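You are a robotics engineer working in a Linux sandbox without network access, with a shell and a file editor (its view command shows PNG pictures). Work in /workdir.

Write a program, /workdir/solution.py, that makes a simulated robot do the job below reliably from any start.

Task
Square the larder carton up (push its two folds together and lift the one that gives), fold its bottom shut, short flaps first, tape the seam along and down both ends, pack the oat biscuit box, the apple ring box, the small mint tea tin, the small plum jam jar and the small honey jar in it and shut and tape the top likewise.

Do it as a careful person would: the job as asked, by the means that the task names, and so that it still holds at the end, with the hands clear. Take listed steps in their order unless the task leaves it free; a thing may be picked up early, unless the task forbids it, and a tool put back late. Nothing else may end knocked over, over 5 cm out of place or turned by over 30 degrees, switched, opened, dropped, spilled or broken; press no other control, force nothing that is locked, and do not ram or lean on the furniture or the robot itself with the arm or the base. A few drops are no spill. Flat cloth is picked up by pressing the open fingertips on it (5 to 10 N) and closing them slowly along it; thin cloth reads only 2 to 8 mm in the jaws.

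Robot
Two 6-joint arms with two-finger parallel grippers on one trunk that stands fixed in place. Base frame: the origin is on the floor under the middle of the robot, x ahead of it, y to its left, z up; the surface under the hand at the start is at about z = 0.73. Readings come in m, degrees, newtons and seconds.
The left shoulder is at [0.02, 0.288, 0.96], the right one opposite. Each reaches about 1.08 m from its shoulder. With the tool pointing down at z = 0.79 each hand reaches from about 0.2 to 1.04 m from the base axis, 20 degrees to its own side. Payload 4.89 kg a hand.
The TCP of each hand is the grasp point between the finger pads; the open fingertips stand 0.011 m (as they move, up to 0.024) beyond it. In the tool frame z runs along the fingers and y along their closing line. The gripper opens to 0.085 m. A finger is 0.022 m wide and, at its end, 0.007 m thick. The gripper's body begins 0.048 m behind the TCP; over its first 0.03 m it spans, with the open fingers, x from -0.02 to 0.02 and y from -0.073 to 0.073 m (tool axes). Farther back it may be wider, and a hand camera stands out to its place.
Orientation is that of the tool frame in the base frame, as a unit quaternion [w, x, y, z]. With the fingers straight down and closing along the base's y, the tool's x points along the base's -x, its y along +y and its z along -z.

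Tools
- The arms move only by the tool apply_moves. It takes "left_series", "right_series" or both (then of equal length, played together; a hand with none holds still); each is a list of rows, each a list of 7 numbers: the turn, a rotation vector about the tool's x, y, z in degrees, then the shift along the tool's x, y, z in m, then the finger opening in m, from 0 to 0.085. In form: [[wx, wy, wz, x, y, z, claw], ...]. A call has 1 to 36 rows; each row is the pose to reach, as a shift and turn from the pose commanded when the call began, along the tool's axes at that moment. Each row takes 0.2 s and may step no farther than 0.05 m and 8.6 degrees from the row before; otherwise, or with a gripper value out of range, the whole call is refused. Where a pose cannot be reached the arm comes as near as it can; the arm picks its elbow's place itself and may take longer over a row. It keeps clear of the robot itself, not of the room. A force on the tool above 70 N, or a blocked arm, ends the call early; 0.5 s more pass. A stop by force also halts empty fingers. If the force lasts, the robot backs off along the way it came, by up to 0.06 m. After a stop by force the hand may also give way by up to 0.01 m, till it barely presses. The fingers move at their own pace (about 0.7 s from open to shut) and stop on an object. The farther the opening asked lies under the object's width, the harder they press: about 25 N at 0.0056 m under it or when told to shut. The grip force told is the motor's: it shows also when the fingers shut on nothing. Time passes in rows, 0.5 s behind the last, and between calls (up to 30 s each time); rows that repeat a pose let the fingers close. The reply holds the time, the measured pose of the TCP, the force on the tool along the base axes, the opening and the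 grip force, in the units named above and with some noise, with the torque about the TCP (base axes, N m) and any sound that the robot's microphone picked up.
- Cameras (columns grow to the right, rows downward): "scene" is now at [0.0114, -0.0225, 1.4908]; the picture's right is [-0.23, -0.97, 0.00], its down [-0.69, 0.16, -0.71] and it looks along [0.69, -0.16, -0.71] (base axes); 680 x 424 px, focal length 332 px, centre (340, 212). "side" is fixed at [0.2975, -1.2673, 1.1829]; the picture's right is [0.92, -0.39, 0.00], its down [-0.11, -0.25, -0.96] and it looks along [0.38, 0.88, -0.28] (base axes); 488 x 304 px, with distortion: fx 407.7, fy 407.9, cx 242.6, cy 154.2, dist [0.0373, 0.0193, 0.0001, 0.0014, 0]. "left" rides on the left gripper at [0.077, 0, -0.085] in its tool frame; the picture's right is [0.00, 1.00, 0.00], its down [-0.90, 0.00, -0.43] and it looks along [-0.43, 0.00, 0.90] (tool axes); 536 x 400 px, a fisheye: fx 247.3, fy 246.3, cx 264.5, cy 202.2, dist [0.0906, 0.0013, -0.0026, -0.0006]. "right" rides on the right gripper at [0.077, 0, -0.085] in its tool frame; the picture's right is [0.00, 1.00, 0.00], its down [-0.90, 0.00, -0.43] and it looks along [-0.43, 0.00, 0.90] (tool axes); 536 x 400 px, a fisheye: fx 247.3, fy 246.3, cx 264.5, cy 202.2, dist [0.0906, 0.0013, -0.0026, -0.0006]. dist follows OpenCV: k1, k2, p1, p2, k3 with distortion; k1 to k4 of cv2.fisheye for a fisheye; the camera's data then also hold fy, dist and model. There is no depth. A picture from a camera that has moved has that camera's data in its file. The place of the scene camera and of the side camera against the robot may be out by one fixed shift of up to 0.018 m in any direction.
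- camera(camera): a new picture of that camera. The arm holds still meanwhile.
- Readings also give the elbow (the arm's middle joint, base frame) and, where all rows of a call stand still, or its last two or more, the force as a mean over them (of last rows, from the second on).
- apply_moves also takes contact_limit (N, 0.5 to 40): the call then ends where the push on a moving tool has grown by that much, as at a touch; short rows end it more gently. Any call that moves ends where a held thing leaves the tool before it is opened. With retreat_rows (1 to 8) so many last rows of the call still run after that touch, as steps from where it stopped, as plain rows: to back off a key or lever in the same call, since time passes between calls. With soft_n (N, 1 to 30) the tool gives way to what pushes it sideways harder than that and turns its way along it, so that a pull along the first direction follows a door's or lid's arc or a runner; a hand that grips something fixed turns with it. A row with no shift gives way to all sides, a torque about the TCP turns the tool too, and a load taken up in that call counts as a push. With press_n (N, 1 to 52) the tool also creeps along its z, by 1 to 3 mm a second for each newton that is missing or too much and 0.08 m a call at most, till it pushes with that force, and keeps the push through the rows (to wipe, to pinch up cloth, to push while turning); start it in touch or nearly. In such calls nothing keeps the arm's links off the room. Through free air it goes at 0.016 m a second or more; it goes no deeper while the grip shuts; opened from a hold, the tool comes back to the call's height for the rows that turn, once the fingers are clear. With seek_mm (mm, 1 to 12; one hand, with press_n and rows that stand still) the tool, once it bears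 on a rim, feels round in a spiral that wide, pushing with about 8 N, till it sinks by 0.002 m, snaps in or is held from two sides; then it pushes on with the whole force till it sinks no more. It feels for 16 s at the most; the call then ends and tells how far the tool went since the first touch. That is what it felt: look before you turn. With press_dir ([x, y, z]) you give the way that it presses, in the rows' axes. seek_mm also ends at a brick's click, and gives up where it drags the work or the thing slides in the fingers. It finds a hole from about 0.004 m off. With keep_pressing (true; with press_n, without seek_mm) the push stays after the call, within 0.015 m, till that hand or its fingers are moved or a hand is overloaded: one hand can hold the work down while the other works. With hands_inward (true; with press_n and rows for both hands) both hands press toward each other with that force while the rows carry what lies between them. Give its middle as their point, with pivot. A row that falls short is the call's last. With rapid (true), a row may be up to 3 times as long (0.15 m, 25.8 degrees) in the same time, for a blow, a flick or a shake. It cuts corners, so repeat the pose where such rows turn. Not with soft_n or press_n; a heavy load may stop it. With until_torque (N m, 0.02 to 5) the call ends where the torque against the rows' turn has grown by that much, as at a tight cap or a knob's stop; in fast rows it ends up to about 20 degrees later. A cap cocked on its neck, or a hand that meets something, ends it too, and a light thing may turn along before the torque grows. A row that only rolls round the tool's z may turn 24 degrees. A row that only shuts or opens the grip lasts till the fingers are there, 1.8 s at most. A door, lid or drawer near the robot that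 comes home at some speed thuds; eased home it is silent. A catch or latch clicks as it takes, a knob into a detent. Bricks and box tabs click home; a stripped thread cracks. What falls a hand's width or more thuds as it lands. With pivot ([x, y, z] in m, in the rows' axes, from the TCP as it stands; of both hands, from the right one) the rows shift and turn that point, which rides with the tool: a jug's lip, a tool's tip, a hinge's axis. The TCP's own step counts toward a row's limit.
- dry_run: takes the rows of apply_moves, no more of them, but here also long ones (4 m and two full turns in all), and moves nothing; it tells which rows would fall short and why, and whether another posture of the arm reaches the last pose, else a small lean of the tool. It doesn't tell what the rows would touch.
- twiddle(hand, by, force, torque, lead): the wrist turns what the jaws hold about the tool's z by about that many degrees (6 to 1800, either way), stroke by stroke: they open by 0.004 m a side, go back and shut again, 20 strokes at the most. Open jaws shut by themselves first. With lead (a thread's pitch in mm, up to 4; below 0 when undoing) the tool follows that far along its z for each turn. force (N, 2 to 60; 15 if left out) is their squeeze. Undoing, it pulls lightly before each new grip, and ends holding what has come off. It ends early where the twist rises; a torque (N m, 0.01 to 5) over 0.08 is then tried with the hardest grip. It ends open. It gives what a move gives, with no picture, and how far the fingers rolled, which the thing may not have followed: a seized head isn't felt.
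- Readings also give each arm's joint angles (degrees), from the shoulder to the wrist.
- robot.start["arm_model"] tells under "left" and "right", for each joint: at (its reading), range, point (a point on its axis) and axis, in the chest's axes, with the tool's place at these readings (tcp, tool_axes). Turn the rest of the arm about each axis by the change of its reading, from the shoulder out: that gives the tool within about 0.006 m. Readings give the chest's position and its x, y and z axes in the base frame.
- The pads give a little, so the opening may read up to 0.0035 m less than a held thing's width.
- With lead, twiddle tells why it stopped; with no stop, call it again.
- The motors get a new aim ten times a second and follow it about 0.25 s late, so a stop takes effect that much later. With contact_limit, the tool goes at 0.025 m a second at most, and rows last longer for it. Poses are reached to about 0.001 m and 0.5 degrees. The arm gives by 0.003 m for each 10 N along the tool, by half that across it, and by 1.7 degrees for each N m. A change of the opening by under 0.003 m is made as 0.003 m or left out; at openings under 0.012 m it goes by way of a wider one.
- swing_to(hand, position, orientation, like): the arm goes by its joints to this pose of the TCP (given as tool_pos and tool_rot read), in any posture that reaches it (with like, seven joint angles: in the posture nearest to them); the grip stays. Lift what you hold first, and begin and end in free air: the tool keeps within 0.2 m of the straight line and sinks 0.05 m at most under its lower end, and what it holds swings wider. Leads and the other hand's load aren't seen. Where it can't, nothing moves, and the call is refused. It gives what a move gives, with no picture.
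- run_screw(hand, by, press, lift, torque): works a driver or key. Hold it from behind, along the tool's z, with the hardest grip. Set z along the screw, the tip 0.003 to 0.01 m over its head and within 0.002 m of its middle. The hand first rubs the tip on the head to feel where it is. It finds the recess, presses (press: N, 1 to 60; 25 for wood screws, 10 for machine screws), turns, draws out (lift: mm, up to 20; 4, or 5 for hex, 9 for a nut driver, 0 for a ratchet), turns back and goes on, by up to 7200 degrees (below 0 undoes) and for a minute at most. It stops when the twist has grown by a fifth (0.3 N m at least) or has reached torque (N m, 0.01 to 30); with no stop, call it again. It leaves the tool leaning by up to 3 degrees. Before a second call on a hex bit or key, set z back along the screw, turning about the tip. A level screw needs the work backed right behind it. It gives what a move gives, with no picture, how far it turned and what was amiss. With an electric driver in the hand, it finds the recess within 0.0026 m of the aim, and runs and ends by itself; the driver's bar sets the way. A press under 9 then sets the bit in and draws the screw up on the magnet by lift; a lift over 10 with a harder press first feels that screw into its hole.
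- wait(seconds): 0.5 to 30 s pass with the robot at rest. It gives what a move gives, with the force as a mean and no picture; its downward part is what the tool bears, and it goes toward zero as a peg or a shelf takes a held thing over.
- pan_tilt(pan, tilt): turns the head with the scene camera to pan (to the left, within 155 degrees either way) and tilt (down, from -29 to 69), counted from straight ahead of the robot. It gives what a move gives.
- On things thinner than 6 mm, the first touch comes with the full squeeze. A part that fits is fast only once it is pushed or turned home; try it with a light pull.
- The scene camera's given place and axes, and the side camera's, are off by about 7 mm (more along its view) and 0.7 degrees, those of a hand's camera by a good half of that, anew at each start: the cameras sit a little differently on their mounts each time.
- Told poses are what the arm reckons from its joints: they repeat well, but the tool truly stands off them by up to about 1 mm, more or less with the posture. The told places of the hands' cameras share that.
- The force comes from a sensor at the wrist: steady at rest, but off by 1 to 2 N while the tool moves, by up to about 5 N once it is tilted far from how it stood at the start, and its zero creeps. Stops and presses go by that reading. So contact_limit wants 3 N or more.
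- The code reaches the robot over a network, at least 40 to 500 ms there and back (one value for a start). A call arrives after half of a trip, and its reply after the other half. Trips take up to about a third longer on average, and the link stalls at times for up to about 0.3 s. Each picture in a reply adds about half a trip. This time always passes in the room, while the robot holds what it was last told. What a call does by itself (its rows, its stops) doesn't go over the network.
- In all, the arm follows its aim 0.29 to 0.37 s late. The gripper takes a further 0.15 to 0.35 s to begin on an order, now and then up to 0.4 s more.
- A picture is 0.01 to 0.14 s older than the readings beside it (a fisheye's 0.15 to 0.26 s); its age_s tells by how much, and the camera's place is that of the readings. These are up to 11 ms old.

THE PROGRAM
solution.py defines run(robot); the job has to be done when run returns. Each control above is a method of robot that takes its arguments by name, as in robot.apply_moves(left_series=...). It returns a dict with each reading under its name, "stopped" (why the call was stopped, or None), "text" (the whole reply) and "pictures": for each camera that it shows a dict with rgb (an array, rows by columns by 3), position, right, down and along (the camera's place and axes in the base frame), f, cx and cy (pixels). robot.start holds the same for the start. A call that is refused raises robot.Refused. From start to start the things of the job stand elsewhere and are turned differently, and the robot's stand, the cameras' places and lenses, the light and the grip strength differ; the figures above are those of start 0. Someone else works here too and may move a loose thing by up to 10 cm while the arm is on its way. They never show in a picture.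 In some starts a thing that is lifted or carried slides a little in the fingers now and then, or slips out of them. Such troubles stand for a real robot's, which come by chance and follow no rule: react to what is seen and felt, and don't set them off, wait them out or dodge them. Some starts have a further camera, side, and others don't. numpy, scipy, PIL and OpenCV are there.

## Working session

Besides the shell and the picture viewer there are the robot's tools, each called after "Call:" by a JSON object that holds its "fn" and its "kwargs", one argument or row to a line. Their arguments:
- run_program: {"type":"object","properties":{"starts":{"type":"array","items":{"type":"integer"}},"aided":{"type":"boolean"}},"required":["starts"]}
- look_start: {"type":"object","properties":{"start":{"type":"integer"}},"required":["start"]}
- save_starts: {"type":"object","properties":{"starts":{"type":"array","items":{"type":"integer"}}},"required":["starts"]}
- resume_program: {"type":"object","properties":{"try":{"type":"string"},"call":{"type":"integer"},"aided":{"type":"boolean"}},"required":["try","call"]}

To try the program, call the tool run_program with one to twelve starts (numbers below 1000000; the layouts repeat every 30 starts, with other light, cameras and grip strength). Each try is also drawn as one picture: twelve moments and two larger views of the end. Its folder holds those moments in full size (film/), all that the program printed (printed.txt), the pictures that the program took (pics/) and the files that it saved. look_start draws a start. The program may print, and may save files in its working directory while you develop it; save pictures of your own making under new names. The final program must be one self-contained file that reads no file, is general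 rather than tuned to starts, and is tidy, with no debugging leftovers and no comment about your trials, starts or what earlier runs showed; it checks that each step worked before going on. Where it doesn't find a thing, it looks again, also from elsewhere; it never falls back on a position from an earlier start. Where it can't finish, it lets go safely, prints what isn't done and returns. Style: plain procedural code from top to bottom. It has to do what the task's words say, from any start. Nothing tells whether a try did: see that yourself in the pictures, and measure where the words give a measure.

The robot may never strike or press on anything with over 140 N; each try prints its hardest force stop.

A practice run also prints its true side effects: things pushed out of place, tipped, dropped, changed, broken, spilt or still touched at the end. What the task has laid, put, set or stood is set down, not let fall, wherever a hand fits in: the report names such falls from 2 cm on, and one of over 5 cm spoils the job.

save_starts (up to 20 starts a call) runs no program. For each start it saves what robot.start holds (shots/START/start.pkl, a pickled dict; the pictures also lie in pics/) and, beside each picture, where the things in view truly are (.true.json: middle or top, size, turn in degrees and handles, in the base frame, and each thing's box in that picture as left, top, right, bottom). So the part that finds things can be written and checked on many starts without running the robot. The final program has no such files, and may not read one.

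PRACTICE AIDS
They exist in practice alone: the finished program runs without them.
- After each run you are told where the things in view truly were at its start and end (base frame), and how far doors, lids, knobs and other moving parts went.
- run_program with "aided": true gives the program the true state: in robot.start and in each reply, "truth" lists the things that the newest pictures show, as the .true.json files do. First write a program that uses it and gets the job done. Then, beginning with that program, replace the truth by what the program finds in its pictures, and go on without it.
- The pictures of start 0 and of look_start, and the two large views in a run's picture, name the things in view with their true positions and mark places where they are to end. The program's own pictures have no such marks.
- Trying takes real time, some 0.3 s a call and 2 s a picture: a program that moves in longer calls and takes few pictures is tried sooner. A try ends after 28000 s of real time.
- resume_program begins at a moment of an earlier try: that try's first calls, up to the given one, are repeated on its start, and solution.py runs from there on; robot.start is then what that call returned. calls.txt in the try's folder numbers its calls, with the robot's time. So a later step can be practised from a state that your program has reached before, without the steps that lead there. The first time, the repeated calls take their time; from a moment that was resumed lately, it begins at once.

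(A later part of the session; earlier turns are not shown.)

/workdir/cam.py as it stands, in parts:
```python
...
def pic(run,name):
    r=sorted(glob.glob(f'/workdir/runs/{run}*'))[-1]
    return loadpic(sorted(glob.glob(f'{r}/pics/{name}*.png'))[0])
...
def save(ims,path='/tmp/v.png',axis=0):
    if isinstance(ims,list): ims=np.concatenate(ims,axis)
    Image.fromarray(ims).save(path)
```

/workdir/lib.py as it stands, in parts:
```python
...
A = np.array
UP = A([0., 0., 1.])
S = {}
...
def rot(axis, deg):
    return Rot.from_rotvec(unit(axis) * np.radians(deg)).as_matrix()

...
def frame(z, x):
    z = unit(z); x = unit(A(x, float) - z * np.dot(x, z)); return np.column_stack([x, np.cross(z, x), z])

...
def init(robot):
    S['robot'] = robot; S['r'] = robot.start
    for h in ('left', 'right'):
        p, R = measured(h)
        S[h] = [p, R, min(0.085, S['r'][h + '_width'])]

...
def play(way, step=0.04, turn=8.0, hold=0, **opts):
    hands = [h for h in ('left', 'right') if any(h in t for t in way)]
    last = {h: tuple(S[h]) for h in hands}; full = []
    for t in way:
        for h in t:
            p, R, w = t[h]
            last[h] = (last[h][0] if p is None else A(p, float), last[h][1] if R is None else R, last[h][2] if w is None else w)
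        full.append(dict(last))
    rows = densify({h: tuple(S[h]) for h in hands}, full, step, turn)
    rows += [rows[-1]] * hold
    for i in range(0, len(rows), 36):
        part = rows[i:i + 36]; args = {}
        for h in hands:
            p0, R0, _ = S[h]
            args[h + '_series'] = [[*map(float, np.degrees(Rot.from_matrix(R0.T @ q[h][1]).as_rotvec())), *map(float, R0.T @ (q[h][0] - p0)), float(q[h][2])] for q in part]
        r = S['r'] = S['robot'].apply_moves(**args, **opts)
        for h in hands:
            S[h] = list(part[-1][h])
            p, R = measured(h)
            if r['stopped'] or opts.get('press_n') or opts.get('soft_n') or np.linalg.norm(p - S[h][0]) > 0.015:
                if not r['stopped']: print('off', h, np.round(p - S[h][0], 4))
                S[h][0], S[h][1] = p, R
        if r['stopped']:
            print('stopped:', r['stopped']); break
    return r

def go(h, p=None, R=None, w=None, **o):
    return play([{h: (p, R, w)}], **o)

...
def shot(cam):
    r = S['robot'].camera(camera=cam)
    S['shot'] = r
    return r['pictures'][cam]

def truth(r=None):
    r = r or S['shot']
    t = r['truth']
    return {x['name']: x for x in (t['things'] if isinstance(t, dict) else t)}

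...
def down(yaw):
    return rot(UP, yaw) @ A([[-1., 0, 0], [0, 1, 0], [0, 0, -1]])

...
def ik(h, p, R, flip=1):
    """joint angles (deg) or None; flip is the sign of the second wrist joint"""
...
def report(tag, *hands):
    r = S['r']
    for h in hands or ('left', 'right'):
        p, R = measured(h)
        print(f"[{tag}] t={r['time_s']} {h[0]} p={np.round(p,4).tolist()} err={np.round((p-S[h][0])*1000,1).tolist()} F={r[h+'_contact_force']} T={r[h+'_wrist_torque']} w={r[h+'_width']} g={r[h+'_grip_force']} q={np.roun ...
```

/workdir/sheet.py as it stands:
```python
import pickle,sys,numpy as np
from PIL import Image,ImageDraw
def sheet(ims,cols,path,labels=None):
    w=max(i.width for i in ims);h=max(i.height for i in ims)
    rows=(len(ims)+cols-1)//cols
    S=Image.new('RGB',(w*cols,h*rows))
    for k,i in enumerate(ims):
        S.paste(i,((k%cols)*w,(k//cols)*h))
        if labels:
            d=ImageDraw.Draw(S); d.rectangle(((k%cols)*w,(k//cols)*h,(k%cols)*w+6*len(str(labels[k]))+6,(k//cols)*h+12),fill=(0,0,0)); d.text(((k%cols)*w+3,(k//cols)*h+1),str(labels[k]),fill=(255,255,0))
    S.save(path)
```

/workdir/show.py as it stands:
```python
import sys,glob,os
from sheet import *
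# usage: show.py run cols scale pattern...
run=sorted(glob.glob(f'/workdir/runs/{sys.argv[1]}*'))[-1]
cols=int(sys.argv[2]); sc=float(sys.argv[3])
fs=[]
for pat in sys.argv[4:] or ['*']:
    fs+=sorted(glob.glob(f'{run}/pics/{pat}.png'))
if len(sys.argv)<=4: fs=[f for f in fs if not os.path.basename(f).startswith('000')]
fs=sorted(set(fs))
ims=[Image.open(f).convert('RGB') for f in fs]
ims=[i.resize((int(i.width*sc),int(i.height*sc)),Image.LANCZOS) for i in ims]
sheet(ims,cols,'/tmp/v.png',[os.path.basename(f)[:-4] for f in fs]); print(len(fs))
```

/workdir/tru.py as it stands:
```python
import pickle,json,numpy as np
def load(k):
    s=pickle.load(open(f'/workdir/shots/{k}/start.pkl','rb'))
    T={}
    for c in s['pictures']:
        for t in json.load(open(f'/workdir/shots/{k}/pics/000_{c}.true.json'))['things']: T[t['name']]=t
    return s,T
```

View /tmp/v.png

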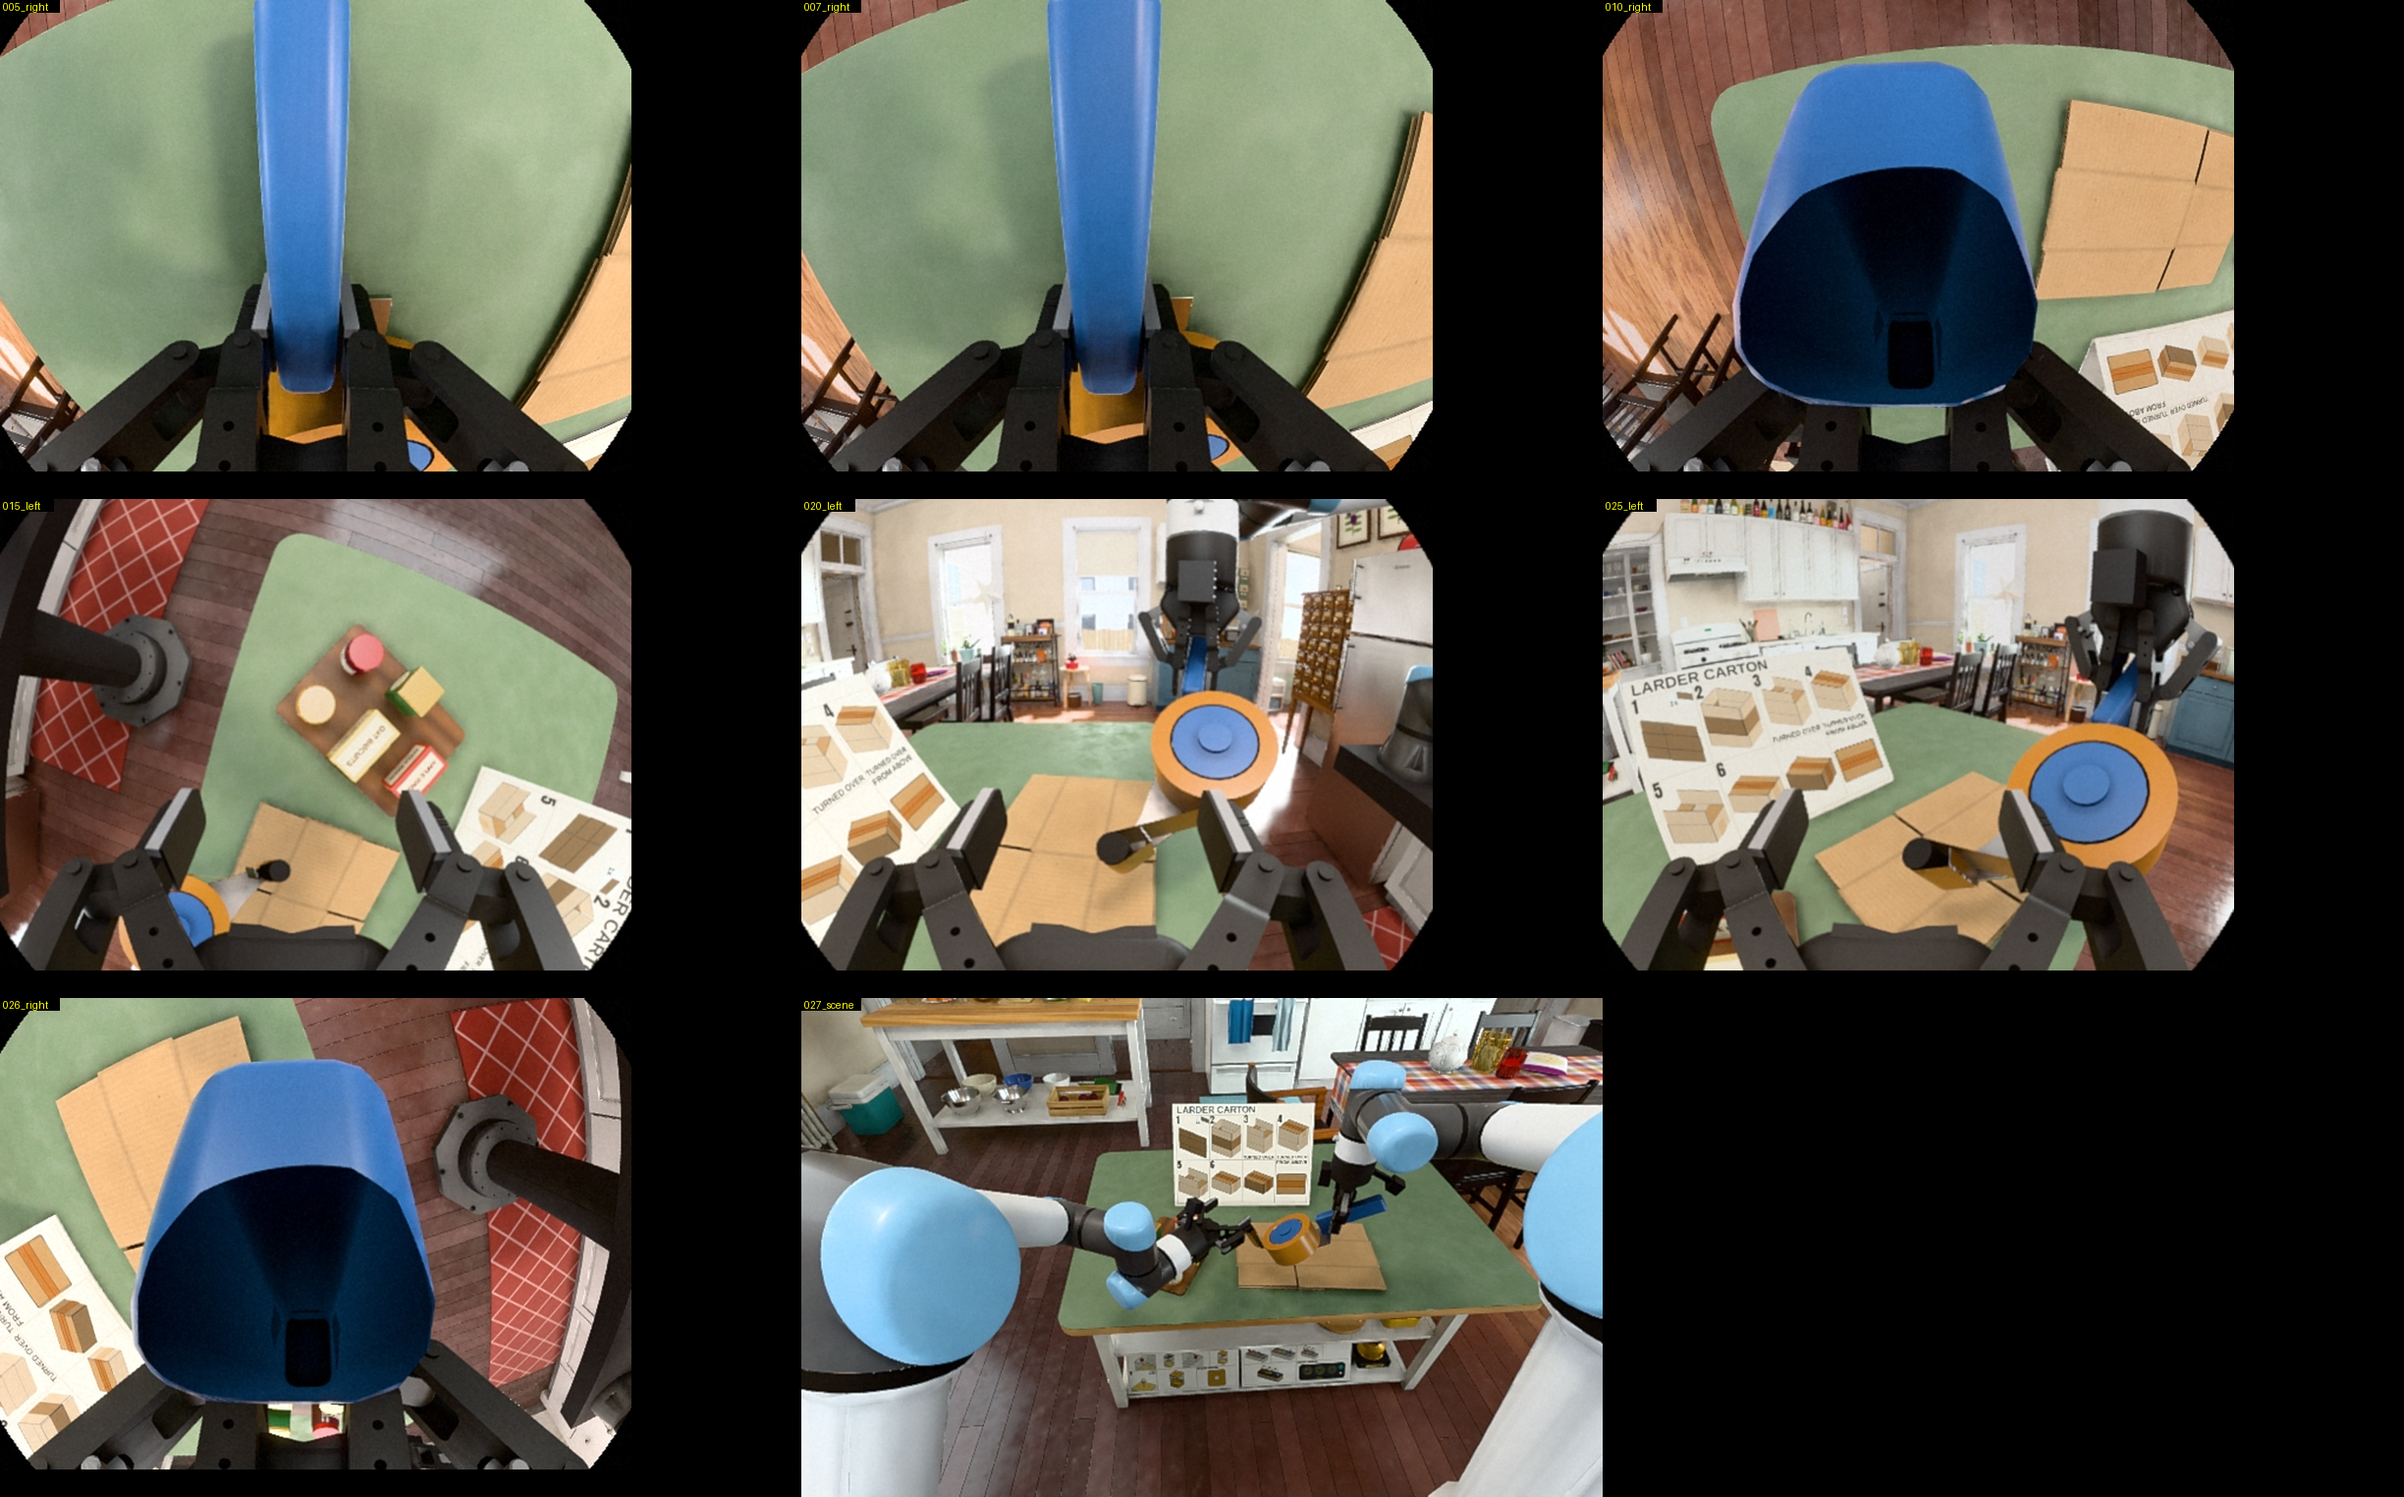

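```bash
cd /workdir; python3 -c "
from cam import *
ims=[]
for n,b in (('020',(225,250,345,340)),('025',(225,260,375,372)),('015',(160,285,270,367))):
    ims.append(np.array(Image.fromarray(pic('004',n)['rgb']).crop(b).resize((600,450),Image.LANCZOS)))
save(ims,axis=1)
"
```

```text
(no output)
```

View /tmp/v.png

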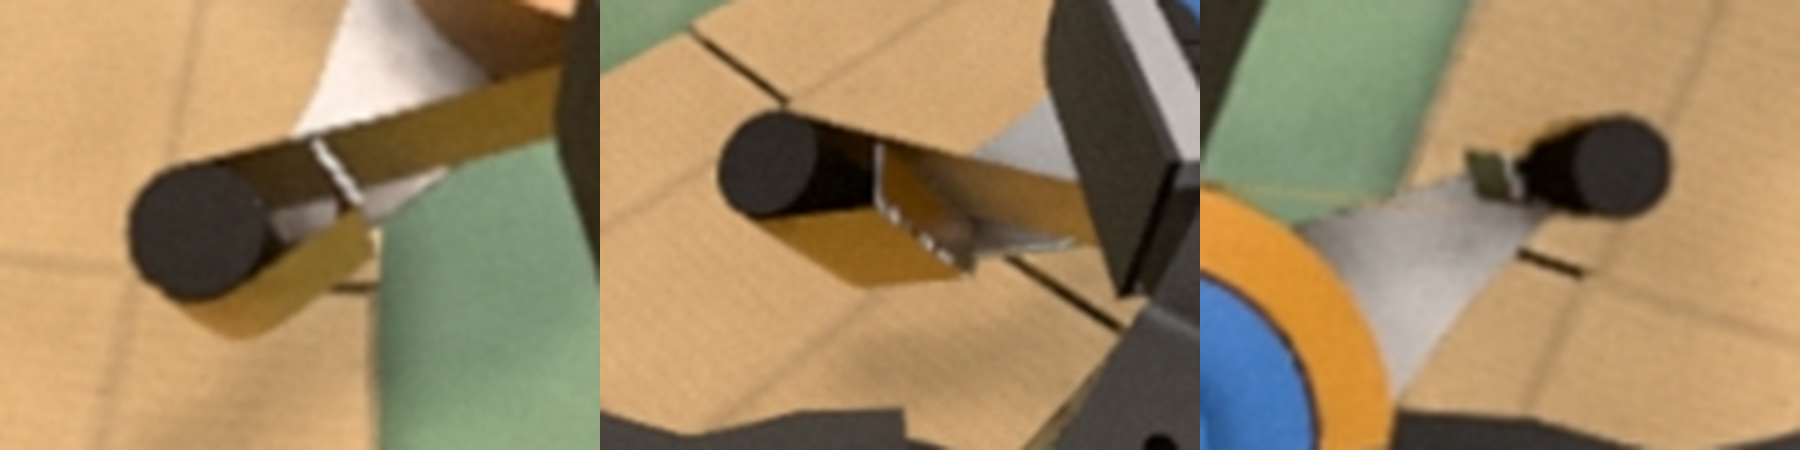

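```bash
cd /workdir; cat >> lib.py <<'E'

def parts(cam='scene', tag=''):
    shot(cam); T = truth()
    print(f'<{tag}>', ' '.join(f"{''.join(w[0] for w in n.split()[2:])}={t['now']}" for n, t in sorted(T.items()) if 'now' in t),
          *[(t['centre'], t['yaw'], t['tilt']) for n, t in T.items() if n == 'larder carton'])
    return T
E
cat > solution.py <<'E'
import sys, os
sys.path.insert(0, '/workdir')
from lib import *

def run(robot):
    init(robot)
    O = A([0.740, -0.135, 0.73]); C = rot(UP, -90); ex, ey = C[:, 0], C[:, 1]
    W = lambda x, y, z: O + C @ A([x, y, z])
    def tool(tilt, side):
        z = -UP * np.cos(np.radians(tilt)) + side * ex * np.sin(np.radians(tilt))
        return frame(z, -side * ex)
    RL, RR = tool(25, 1), tool(25, -1)
    def tcp(tip, R, side):
        return tip - 0.019 * R[:, 2] + 0.011 * R[:, 0]
    # tip = the corner of the finger end nearest to the carton
    zl = 0.002 + 0.022 * np.sin(np.radians(25))
    print(ik('left', tcp(W(-0.12, 0, zl), RL, 1), RL), ik('right', tcp(W(0.27, 0, zl), RR, -1), RR))
    play([{'left': (tcp(W(-0.125, 0, 0.1), RL, 1), RL, 0.0), 'right': (tcp(W(0.275, 0, 0.1), RR, -1), RR, 0.0)}])
    for h, x, R in (('left', -0.13, RL), ('right', 0.28, RR)):
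        go(h, tcp(W(x, 0, 0.03), R, 1))
        go(h, tcp(W(x, 0, -0.01), R, 1), contact_limit=4, step=0.003); report('table', h)
        go(h, S[h][0] + UP * 0.002, hold=2); report('up', h)
    shot('side'); shot('left'); shot('right')
    go('left', S['left'][0] + ex * 0.022, step=0.004); report('l in', 'left')
    go('right', S['right'][0] - ex * 0.04, step=0.002, contact_limit=5); report('r in')
    shot('side'); shot('right'); parts()
    p0 = S['right'][0].copy()
    for a in (8, 16, 30, 45):
        pts = []
        for b in np.linspace(a - 6, a, 4)[1:]:
            pts.append({'right': (p0 + 0.15 * ((np.cos(np.radians(b)) - 1) * ex + (np.sin(np.radians(b)) - 0.035) * UP) - 0.001 * ex, None, None)})
        play(pts, step=0.004, hold=2); report(f'a{a}'); parts('side', a)
E
```

```text
(no output)
```

Call:
{"fn": "run_program", "kwargs": {
  "starts": [6],
  "aided": true
}}

```text
start 6: the program ran to its end; ended at 34 s after 23 calls; force stops 0; side effects: lp carton left is still touched; picture: runs/005_start6/film.png
truly, at the start (base frame, m): larder carton middle [0.74, -0.135, 0.732], turned -90.0 degrees; oat biscuit box middle [0.851, 0.246, 0.761], turned 142.0 degrees; larder carton inside top [0.695, -0.135, 0.808], turned -90.0 degrees; apple ring box middle [0.813, 0.161, 0.765], turned 142.0 degrees; small mint tea tin middle [0.933, 0.182, 0.774], turned 142.0 degrees; small plum jam jar middle [0.977, 0.261, 0.771], turned 142.0 degrees; small honey jar middle [0.901, 0.32, 0.771], turned 142.0 degrees; larder carton back bottom flap middle [0.651, -0.285, 0.741], turned to 0.0 degrees (shut 90.0, open 0.0); larder carton right bottom flap middle [0.655, -0.32, 0.734], turned to -0.0 degrees (shut 90.0, open 0.0);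 larder carton front bottom flap middle [0.651, -0.135, 0.732], turned to 0.0 degrees (shut 90.0, open 0.0); larder carton left bottom flap middle [0.655, -0.1, 0.738], turned to 0.0 degrees (shut 90.0, open 0.0); larder carton back wall middle [0.74, -0.285, 0.741], turned to 178.0 degrees (shut 90.0, open 0.0); larder carton left wall middle [0.74, -0.1, 0.738], turned to 2.0 degrees (shut 90.0, open 0.0); larder carton back top flap middle [0.829, -0.285, 0.741], turned to 0.0 degrees (shut 90.0, open 0.0); larder carton front top flap middle [0.829, -0.135, 0.732], turned to 0.0 degrees (shut 90.0, open 0.0); larder carton left top flap middle [0.825, -0.1, 0.738], turned to 0.0 degrees (shut 90.0, open 0.0)
truly, at the end (base frame, m): larder carton middle [0.74, -0.124, 0.732], turned -90.0 degrees; oat biscuit box middle [0.851, 0.246, 0.761], turned 142.0 degrees; larder carton inside top [0.696, -0.124, 0.808], turned -90.0 degrees; apple ring box middle [0.813, 0.161, 0.765], turned 142.0 degrees; small mint tea tin middle [0.933, 0.182, 0.774], turned 142.0 degrees; small plum jam jar middle [0.977, 0.261, 0.771], turned 142.0 degrees; small honey jar middle [0.901, 0.32, 0.771], turned 142.0 degrees; larder carton left wall middle [0.74, -0.089, 0.738], turned to 2.0 degrees (shut 90.0, open 0.0); larder carton left bottom flap middle [0.655, -0.089, 0.738], turned to 0.0 degrees (shut 90.0, open 0.0); larder carton left top flap middle [0.825, -0.089, 0.738], turned to 0.0 degrees (shut 90.0, open 0.0); larder carton right wall middle [0.74, -0.309, 0.734], turned to 2.0 degrees (shut 90.0, open 0.0); larder carton back wall middle [0.74, -0.274, 0.741], turned to 178.0 degrees (shut 90.0, open 0.0); larder carton front bottom flap middle [0.651, -0.124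, 0.732], turned to 0.0 degrees (shut 90.0, open 0.0); larder carton front top flap middle [0.829, -0.124, 0.732], turned to 0.0 degrees (shut 90.0, open 0.0); larder carton right top flap middle [0.825, -0.309, 0.734], turned to -0.0 degrees (shut 90.0, open 0.0); larder carton right bottom flap middle [0.655, -0.309, 0.734], turned to -0.0 degrees (shut 90.0, open 0.0)
truly, parts that move: larder carton back bottom flap turns from 90 (shut) to 0 (open) degrees: 0 at the start, 0 to 0 on the way, 0 at the end; larder carton right bottom flap turns from 90 (shut) to 0 (open) degrees: -0 at the start, -0 to -0 on the way, -0 at the end; larder carton front bottom flap turns from 90 (shut) to 0 (open) degrees: 0 at the start, 0 to 0 on the way, 0 at the end; larder carton left bottom flap turns from 90 (shut) to 0 (open) degrees: 0 at the start, 0 to 0 on the way, 0 at the end; larder carton back wall turns from 90 (shut) to 0 (open) degrees: 178 at the start, 178 to 178 on the way, 178 at the end; larder carton left wall turns from 90 (shut) to 0 (open) degrees: 2 at the start, 2 to 2 on the way, 2 at the end; larder carton back top flap turns from 90 (shut) to 0 (open) degrees: 0 at the start, 0 to 0 on the way, 0 at the end; larder carton front top flap turns from 90 (shut) to 0 (open) degrees: 0 at the start, 0 to 0 on the way, 0 at the end
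 90, 124, 67, -113]
[up] t=13.3 r p=[0.7399, -0.4329, 0.7576] err=[0.1, 0.1, 0.3] F=[0.3, -0.4, 0.3] T=[0.05, 0.04, 0.01] w=0.0 g=32.6 q=[-21, 44, 90, 124, 67, -113]
[l in] t=16.2 l p=[0.739, -0.0088, 0.7585] err=[-0.5, -0.0, 0.3] F=[0.2, 0.5, 0.0] T=[-0.07, 0.08, 0.02] w=0.0 g=33.4 q=[15, 53, 76, 137, 66, -73]
stopped: stopped in row 17 (right hand): the force on the tool changed by as much as was asked; the commanded pose now lies on the row's line, as far along as the tool got
[r in] t=20.2 l p=[0.7391, -0.0075, 0.76] err=[-0.4, 1.3, 1.8] F=[0.8, 1.2, 1.2] T=[-0.05, 0.06, 0.01] w=0.0 g=33.1 q=[15, 53, 77, 137, 66, -73]
[r in] t=20.2 r p=[0.7402, -0.4045, 0.7582] err=[0.0, 0.0, 0.0] F=[-0.4, -0.4, 0.8] T=[0.04, -0.06, -0.02] w=0.0 g=31.8 q=[-19, 44, 91, 126, 66, -111]
<> bw=178.0 fbf=0.0 lbf=0.0 ltf=0.0 lw=2.0 rbf=-0.0 rtf=-0.0 rw=2.0 ([0.74, -0.124, 0.732], -90.0, 0)
[a8] t=23.5 l p=[0.7391, -0.0076, 0.76] err=[-0.4, 1.2, 1.8] F=[0.8, 0.9, 1.2] T=[-0.06, 0.09, 0.01] w=0.0 g=32.4 q=[15, 53, 77, 137, 66, -73]
[a8] t=23.5 r p=[0.7402, -0.403, 0.7728] err=[0.0, -1.0, -1.0] F=[0.1, 0.3, -0.6] T=[0.01, 0.03, 0.0] w=0.0 g=32.2 q=[-18, 42, 90, 124, 66, -110]
<8> bw=178.0 fbf=0.0 lbf=0.0 ltf=0.0 lw=2.0 rbf=-0.0 rtf=-0.0 rw=2.0 ([0.74, -0.124, 0.732], -90.0, 0)
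[a16] t=26.4 l p=[0.7391, -0.0076, 0.76] err=[-0.4, 1.2, 1.8] F=[0.8, 0.6, 1.4] T=[-0.03, 0.1, -0.01] w=0.0 g=33.6 q=[15, 53, 77, 137, 66, -73]
[a16] t=26.4 r p=[0.7396, -0.3984, 0.7938] err=[-0.6, -0.7, -0.5] F=[-0.5, 0.1, 0.2] T=[-0.01, -0.06, -0.05] w=0.0 g=31.9 q=[-18, 40, 90, 122, 66, -110]
<16> bw=178.0 fbf=0.0 ftf=0.0 lbf=0.0 ltf=0.0 lw=2.0 rbf=-0.0 rtf=-0.0 rw=2.0 ([0.74, -0.124, 0.732], -90.0, 0)
[a30] t=30.2 l p=[0.7391, -0.0076, 0.76] err=[-0.4, 1.2, 1.8] F=[0.7, 0.9, 1.2] T=[-0.08, 0.09, 0.01] w=0.0 g=33.1 q=[15, 53, 77, 137, 66, -73]
[a30] t=30.2 r p=[0.7395, -0.3841, 0.8274] err=[-0.7, -0.7, -0.5] F=[-0.4, -0.5, 0.5] T=[0.04, -0.05, -0.03] w=0.0 g=32.4 q=[-17, 38, 90, 119, 66, -109]
<30> bw=178.0 fbf=0.0 ftf=0.0 lbf=0.0 ltf=0.0 lw=2.0 rbf=-0.0 rtf=-0.0 rw=2.0 ([0.74, -0.124, 0.732], -90.0, 0)
[a45] t=34.1 l p=[0.739, -0.0076, 0.76] err=[-0.5, 1.2, 1.8] F=[1.0, 1.0, 1.2] T=[-0.1, 0.14, -0.01] w=0.0 g=33.2 q=[15, 53, 77, 137, 66, -73]
[a45] t=34.1 r p=[0.7402, -0.3606, 0.8578] err=[0.0, -1.0, -1.2] F=[-0.2, -1.2, 0.2] T=[0.14, -0.01, -0.02] w=0.0 g=32.4 q=[-15, 35, 89, 117, 66, -107]
<45> bw=178.0 fbf=0.0 ftf=0.0 lbf=0.0 ltf=0.0 lw=2.0 rbf=-0.0 rtf=-0.0 rw=2.0 ([0.74, -0.124, 0.732], -90.0, 0)
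```

```bash
cd /workdir; head -12 runs/005_start6/printed.txt | cut -c1-220; python3 show.py 005 3 0.9 '01*' '00[1-9]*'
```

```text
[ 14.53451196  53.00773937  77.40966758 137.09214437  65.85212495
 -74.03618094] [ -20.02973869   44.31892575   90.2524869   125.49711258   66.60572512
 -111.91223062]
stopped: stopped in row 8 (left hand): the force on the tool changed by as much as was asked; the commanded pose now lies on the row's line, as far along as the tool got
[table] t=6.8 l p=[0.7395, 0.0132, 0.7562] err=[0.0, 0.0, 0.0] F=[0.4, 0.2, 1.9] T=[0.02, 0.07, 0.02] w=0.0 g=33.8 q=[14, 52, 79, 137, 66, -75]
[up] t=8.3 l p=[0.7396, 0.0133, 0.7582] err=[0.1, 0.1, 0.0] F=[0.2, 0.3, 0.4] T=[0.01, 0.04, 0.04] w=0.0 g=33.8 q=[14, 52, 79, 137, 66, -75]
stopped: stopped in row 8 (right hand): the force on the tool changed by as much as was asked; the commanded pose now lies on the row's line, as far along as the tool got
[table] t=11.9 r p=[0.7398, -0.433, 0.7553] err=[0.0, 0.0, 0.0] F=[0.5, -0.6, 1.4] T=[0.04, 0.09, 0.05] w=0.0 g=32.6 q=[-21, 44, 90, 124, 67, -113]
[up] t=13.3 r p=[0.7399, -0.4329, 0.7576] err=[0.1, 0.1, 0.3] F=[0.3, -0.4, 0.3] T=[0.05, 0.04, 0.01] w=0.0 g=32.6 q=[-21, 44, 90, 124, 67, -113]
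[l in] t=16.2 l p=[0.739, -0.0088, 0.7585] err=[-0.5, -0.0, 0.3] F=[0.2, 0.5, 0.0] T=[-0.07, 0.08, 0.02] w=0.0 g=33.4 q=[15, 53, 76, 137, 66, -73]
stopped: stopped in row 17 (right hand): the force on the tool changed by as much as was asked; the commanded pose now lies on the row's line, as far along as the tool got
[r in] t=20.2 l p=[0.7391, -0.0075, 0.76] err=[-0.4, 1.3, 1.8] F=[0.8, 1.2, 1.2] T=[-0.05, 0.06, 0.01] w=0.0 g=33.1 q=[15, 53, 77, 137, 66, -73]
6
```

View /tmp/v.png

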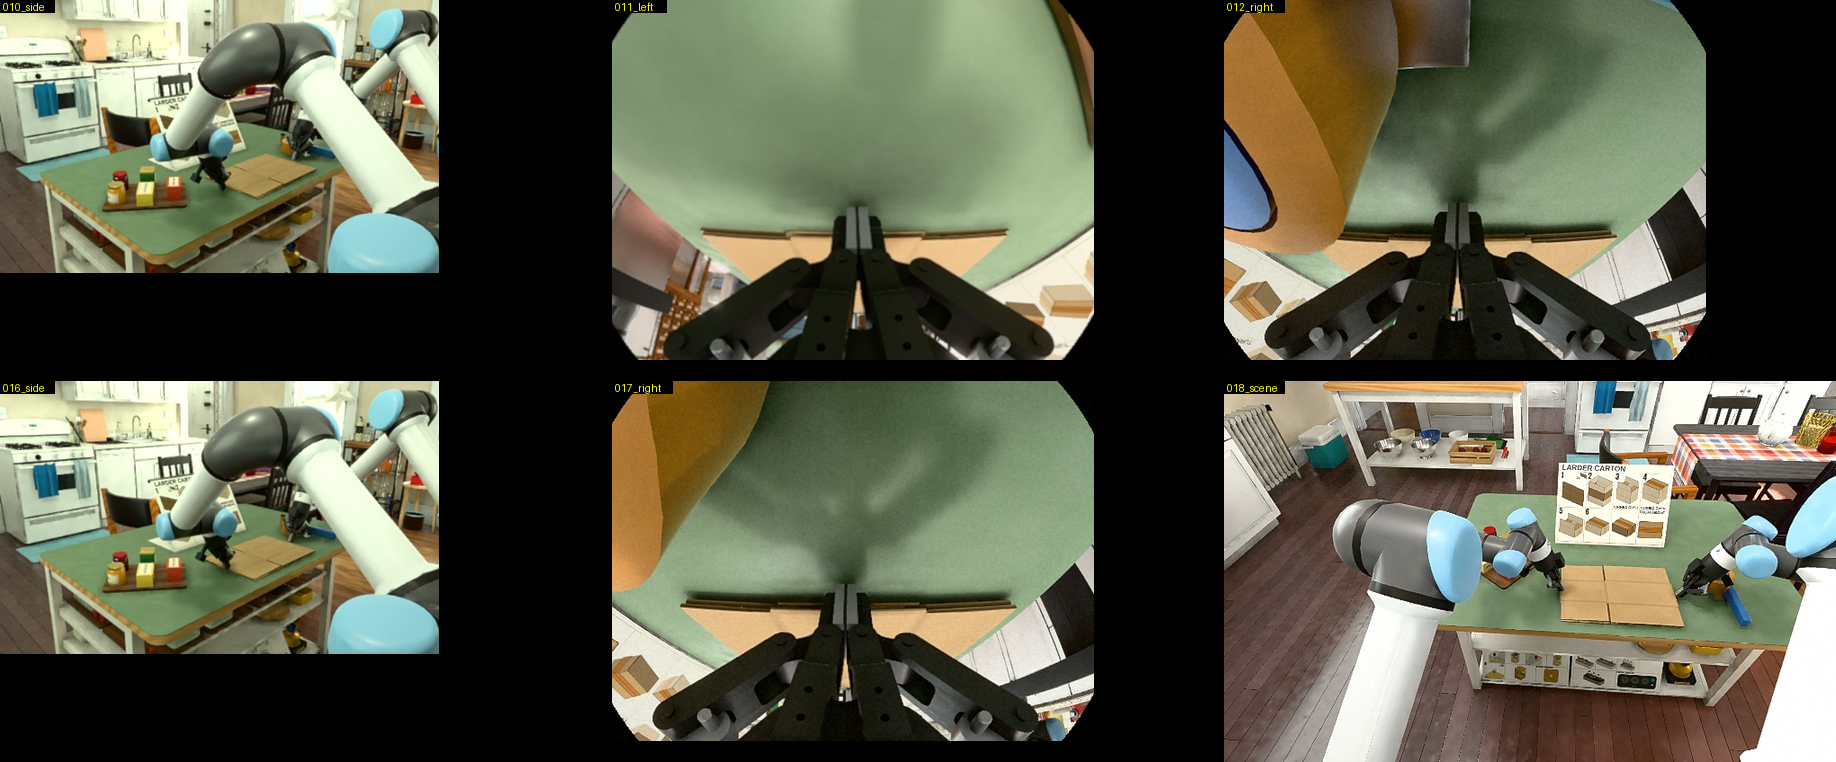

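```bash
cd /workdir; cat > solution.py <<'E'
import sys, os
sys.path.insert(0, '/workdir')
from lib import *

def run(robot):
    init(robot)
    O = A([0.740, -0.135, 0.73]); C = rot(UP, -90); ex, ey = C[:, 0], C[:, 1]
    W = lambda x, y, z: O + C @ A([x, y, z])
    R = down(0)
    play([{'left': (W(-0.13, 0, 0.1), R, 0.0), 'right': (W(0.28, 0, 0.1), R, 0.0)}])
    play([{'left': (W(-0.13, 0, 0.032), R, 0.0), 'right': (W(0.28, 0, 0.032), R, 0.0)}], step=0.02)
    for h in ('left', 'right'):
        go(h, S[h][0] - UP * 0.02, contact_limit=4, step=0.002); report('table', h)
        go(h, S[h][0] + UP * 0.0015, hold=2); report('up', h)
    go('left', S['left'][0] + ex * 0.012, step=0.004); report('l in', 'left')
    go('right', S['right'][0] - ex * 0.04, step=0.002, contact_limit=6); report('r in')
    go('right', S['right'][0] - ex * 0.002, step=0.002, hold=2); report('r in')
    shot('right'); parts()
    p0 = S['right'][0].copy()
    a0 = 2
    for a in (6, 12, 20, 35, 50):
        pts = []
        for b in np.linspace(a0, a, 6)[1:]:
            pts.append({'right': (p0 + 0.15 * ((np.cos(np.radians(b)) - 1) * ex + (np.sin(np.radians(b)) - 0.035) * UP), None, None)})
        play(pts, step=0.004, hold=2); report(f'a{a}'); parts('scene', a); a0 = a
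E
```

```text
(no output)
```

Call:
{"fn": "run_program", "kwargs": {
  "starts": [6],
  "aided": true
}}

```text
start 6: the program ran to its end; ended at 33 s after 21 calls; force stops 0; side effects: lp carton left is still touched; lp carton back is still touched; picture: runs/006_start6/film.png
truly, at the start (base frame, m): larder carton middle [0.74, -0.135, 0.732], turned -90.0 degrees; oat biscuit box middle [0.851, 0.246, 0.761], turned 142.0 degrees; larder carton inside top [0.695, -0.135, 0.808], turned -90.0 degrees; apple ring box middle [0.813, 0.161, 0.765], turned 142.0 degrees; small mint tea tin middle [0.933, 0.182, 0.774], turned 142.0 degrees; small plum jam jar middle [0.977, 0.261, 0.771], turned 142.0 degrees; small honey jar middle [0.901, 0.32, 0.771], turned 142.0 degrees; larder carton back bottom flap middle [0.651, -0.285, 0.741], turned to 0.0 degrees (shut 90.0, open 0.0); larder carton right bottom flap middle [0.655, -0.32, 0.734], turned to -0.0 degrees (shut 90.0, open 0.0); larder carton front bottom flap middle [0.651, -0.135, 0.732], turned to 0.0 degrees (shut 90.0, open 0.0); larder carton left bottom flap middle [0.655, -0.1, 0.738], turned to 0.0 degrees (shut 90.0, open 0.0); larder carton back wall middle [0.74, -0.285, 0.741], turned to 178.0 degrees (shut 90.0, open 0.0); larder carton left wall middle [0.74, -0.1, 0.738], turned to 2.0 degrees (shut 90.0, open 0.0); larder carton back top flap middle [0.829, -0.285, 0.741], turned to 0.0 degrees (shut 90.0, open 0.0); larder carton front top flap middle [0.829, -0.135, 0.732], turned to 0.0 degrees (shut 90.0, open 0.0); larder carton left top flap middle [0.825, -0.1, 0.738], turned to 0.0 degrees (shut 90.0, open 0.0)
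truly, at the end (base frame, m): larder carton middle [0.741, -0.112, 0.767], turned -90.0 degrees; oat biscuit box middle [0.851, 0.246, 0.761], turned 142.0 degrees; larder carton inside top [0.697, -0.088, 0.84], turned -90.0 degrees; apple ring box middle [0.813, 0.161, 0.765], turned 142.0 degrees; small mint tea tin middle [0.933, 0.182, 0.774], turned 142.0 degrees; small plum jam jar middle [0.977, 0.261, 0.771], turned 142.0 degrees; small honey jar middle [0.901, 0.32, 0.771], turned 142.0 degrees; larder carton left wall middle [0.741, -0.077, 0.762], turned to 2.1 degrees (shut 90.0, open 0.0); larder carton right wall middle [0.742, -0.287, 0.829], turned to 2.0 degrees (shut 90.0, open 0.0); larder carton left bottom flap middle [0.656, -0.077, 0.762], turned to 0.0 degrees (shut 90.0, open 0.0); larder carton left top flap middle [0.826, -0.077, 0.762], turned to 0.0 degrees (shut 90.0, open 0.0); larder carton right bottom flap middle [0.657, -0.287, 0.829], turned to -0.0 degrees (shut 90.0, open 0.0); larder carton back wall middle [0.742, -0.252, 0.824], turned to 178.0 degrees (shut 90.0, open 0.0); larder carton front bottom flap middle [0.653, -0.113, 0.767], turned to 0.0 degrees (shut 90.0, open 0.0); larder carton front top flap middle [0.83, -0.112, 0.767], turned to 0.0 degrees (shut 90.0, open 0.0); larder carton back top flap middle [0.83, -0.251, 0.824], turned to 0.0 degrees (shut 90.0, open 0.0)
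truly, parts that move: larder carton back bottom flap turns from 90 (shut) to 0 (open) degrees: 0 at the start, 0 to 0 on the way, 0 at the end; larder carton right bottom flap turns from 90 (shut) to 0 (open) degrees: -0 at the start, -0 to -0 on the way, -0 at the end; larder carton front bottom flap turns from 90 (shut) to 0 (open) degrees: 0 at the start, 0 to 0 on the way, 0 at the end; larder carton left bottom flap turns from 90 (shut) to 0 (open) degrees: 0 at the start, 0 to 0 on the way, 0 at the end; larder carton back wall turns from 90 (shut) to 0 (open) degrees: 178 at the start, 178 to 178 on the way, 178 at the end; larder carton left wall turns from 90 (shut) to 0 (open) degrees: 2 at the start, 2 to 2.1 on the way, 2.1 at the end; larder carton back top flap turns from 90 (shut) to 0 (open) degrees: 0 at the start, 0 to 0 on the way, 0 at the end; larder carton front top flap turns from 90 (shut) to 0 (open) degrees: 0 at the start, 0 to 0 on the way, 0 at the end
0.01, 0.06, 0.02] w=0.0 g=32.1 q=[-10, 43, 92, 135, 90, -10]
[r in] t=16.8 l p=[0.7389, -0.0162, 0.7555] err=[-0.6, 1.1, 0.2] F=[0.5, 2.6, 0.6] T=[0.06, 0.1, 0.0] w=0.0 g=34.0 q=[23, 57, 63, 120, 90, 23]
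[r in] t=16.8 r p=[0.7398, -0.4041, 0.7548] err=[-0.1, -1.0, 0.0] F=[0.4, -2.8, 0.5] T=[-0.04, 0.03, 0.0] w=0.0 g=32.5 q=[-10, 43, 92, 135, 90, -10]
<> bw=178.0 fbf=0.0 ftf=0.0 lbf=0.0 ltf=0.0 lw=2.0 rbf=-0.0 rw=2.0 ([0.74, -0.132, 0.732], -90.0, 0)
[a6] t=19.6 l p=[0.7389, -0.0157, 0.7555] err=[-0.6, 1.6, 0.2] F=[0.4, 3.6, 0.9] T=[0.12, 0.11, 0.01] w=0.0 g=34.5 q=[23, 57, 63, 120, 90, 23]
[a6] t=19.6 r p=[0.7398, -0.4032, 0.7648] err=[-0.1, -0.9, -0.4] F=[0.2, -4.3, 0.1] T=[-0.05, -0.01, -0.03] w=0.0 g=32.4 q=[-10, 42, 92, 134, 90, -10]
<6> bw=178.0 fbf=0.0 ftf=0.0 lbf=0.0 ltf=0.0 lw=2.0 rbf=-0.0 rw=2.0 ([0.74, -0.131, 0.735], -90.0, 2)
[a12] t=22.1 l p=[0.7389, -0.0155, 0.7554] err=[-0.6, 1.8, 0.1] F=[0.0, 5.2, 1.1] T=[0.07, 0.08, -0.01] w=0.0 g=33.9 q=[23, 57, 63, 120, 90, 23]
[a12] t=22.1 r p=[0.74, -0.4016, 0.7803] err=[0.1, -1.8, -0.4] F=[0.2, -5.3, 0.4] T=[-0.09, -0.04, -0.05] w=0.0 g=32.2 q=[-10, 40, 92, 132, 90, -10]
<12> bw=178.0 fbf=0.0 ftf=0.0 lbf=0.0 ltf=0.0 lw=2.0 rbf=-0.0 rw=2.0 ([0.74, -0.131, 0.739], -90.0, 4)
[a20] t=25.7 l p=[0.7391, -0.0142, 0.7559] err=[-0.4, 3.1, 0.6] F=[-0.1, 8.6, 2.1] T=[0.14, 0.12, 0.0] w=0.0 g=33.7 q=[23, 57, 63, 120, 90, 23]
[a20] t=25.7 r p=[0.7398, -0.3977, 0.8011] err=[-0.1, -3.6, 0.2] F=[1.2, -10.6, 1.4] T=[-0.15, 0.12, -0.1] w=0.0 g=32.4 q=[-9, 38, 91, 130, 90, -9]
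<20> btf=0.0 bw=178.0 fbf=0.0 ftf=0.0 lbf=0.0 ltf=0.0 lw=2.0 rbf=-0.0 rw=2.0 ([0.74, -0.129, 0.745], -90.0, 7)
[a35] t=29.2 l p=[0.7397, -0.0101, 0.7566] err=[0.2, 7.2, 1.3] F=[-0.3, 19.8, 4.0] T=[0.34, 0.12, -0.03] w=0.0 g=33.8 q=[23, 57, 63, 119, 91, 23]
[a35] t=29.2 r p=[0.7402, -0.385, 0.8384] err=[0.3, -9.0, 2.8] F=[1.1, -24.0, 6.1] T=[-0.25, 0.03, -0.19] w=0.0 g=32.5 q=[-8, 36, 90, 126, 91, -8]
<35> btf=0.0 bw=178.0 fbf=0.0 ftf=0.0 lbf=0.0 ltf=0.0 lw=2.0 rbf=-0.0 rw=2.0 ([0.741, -0.122, 0.757], -90.0, 13)
off right [ 0.0017 -0.0174  0.0086]
[a50] t=32.8 l p=[0.7405, -0.0037, 0.7572] err=[1.0, 13.6, 1.9] F=[-1.0, 37.5, 6.8] T=[0.61, 0.08, -0.05] w=0.0 g=34.3 q=[23, 56, 63, 119, 92, 23]
[a50] t=32.8 r p=[0.7416, -0.3669, 0.8731] err=[0.0, 0.0, 0.0] F=[0.7, -46.7, 15.8] T=[-0.44, 0.13, -0.05] w=0.0 g=32.1 q=[-6, 33, 88, 121, 92, -6]
<50> btf=0.0 bw=178.0 fbf=0.0 ftf=0.0 lbf=0.0 ltf=0.0 lw=2.1 rbf=-0.0 rw=2.0 ([0.741, -0.112, 0.767], -90.0, 19)
```

```bash
cd /workdir
cat > solution.py <<'E'
import sys, os
sys.path.insert(0, '/workdir')
from lib import *

def run(robot):
    init(robot)
    O = A([0.740, -0.135, 0.73]); C = rot(UP, -90); ex, ey = C[:, 0], C[:, 1]
    W = lambda x, y, z: O + C @ A([x, y, z])
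    RL = rot(ey, -10) @ down(0); RR = rot(ey, 20) @ down(0)
    print(RL[:, 2], RR[:, 2])
    play([{'left': (W(-0.135, 0, 0.1), RL, 0.0), 'right': (W(0.29, 0, 0.1), RR, 0.0)}])
    play([{'left': (W(-0.135, 0, 0.032), RL, 0.0), 'right': (W(0.29, 0, 0.032), RR, 0.0)}], step=0.02)
    for h, up in (('left', 0.0005), ('right', 0.0045)):
        go(h, S[h][0] - UP * 0.02, contact_limit=4, step=0.002); report('table', h)
        go(h, S[h][0] + UP * up, hold=2); report('up', h)
    go('left', S['left'][0] + ex * 0.012, step=0.004); report('l in', 'left')
    go('right', S['right'][0] - ex * 0.04, step=0.002, contact_limit=6); report('r in')
    for i in range(6):
        go('right', S['right'][0] - ex * 0.006, step=0.002, hold=2); report('r in')
        parts()
    for i in range(3):
        go('right', S['right'][0] + UP * 0.006, step=0.002, hold=2); report('r up')
        parts()
E
sed -i 's/np.linalg.norm(p - S\[h\]\[0\]) > 0.015/np.linalg.norm(p - S[h][0]) > 0.03/' lib.py
```

```text
(no output)
```

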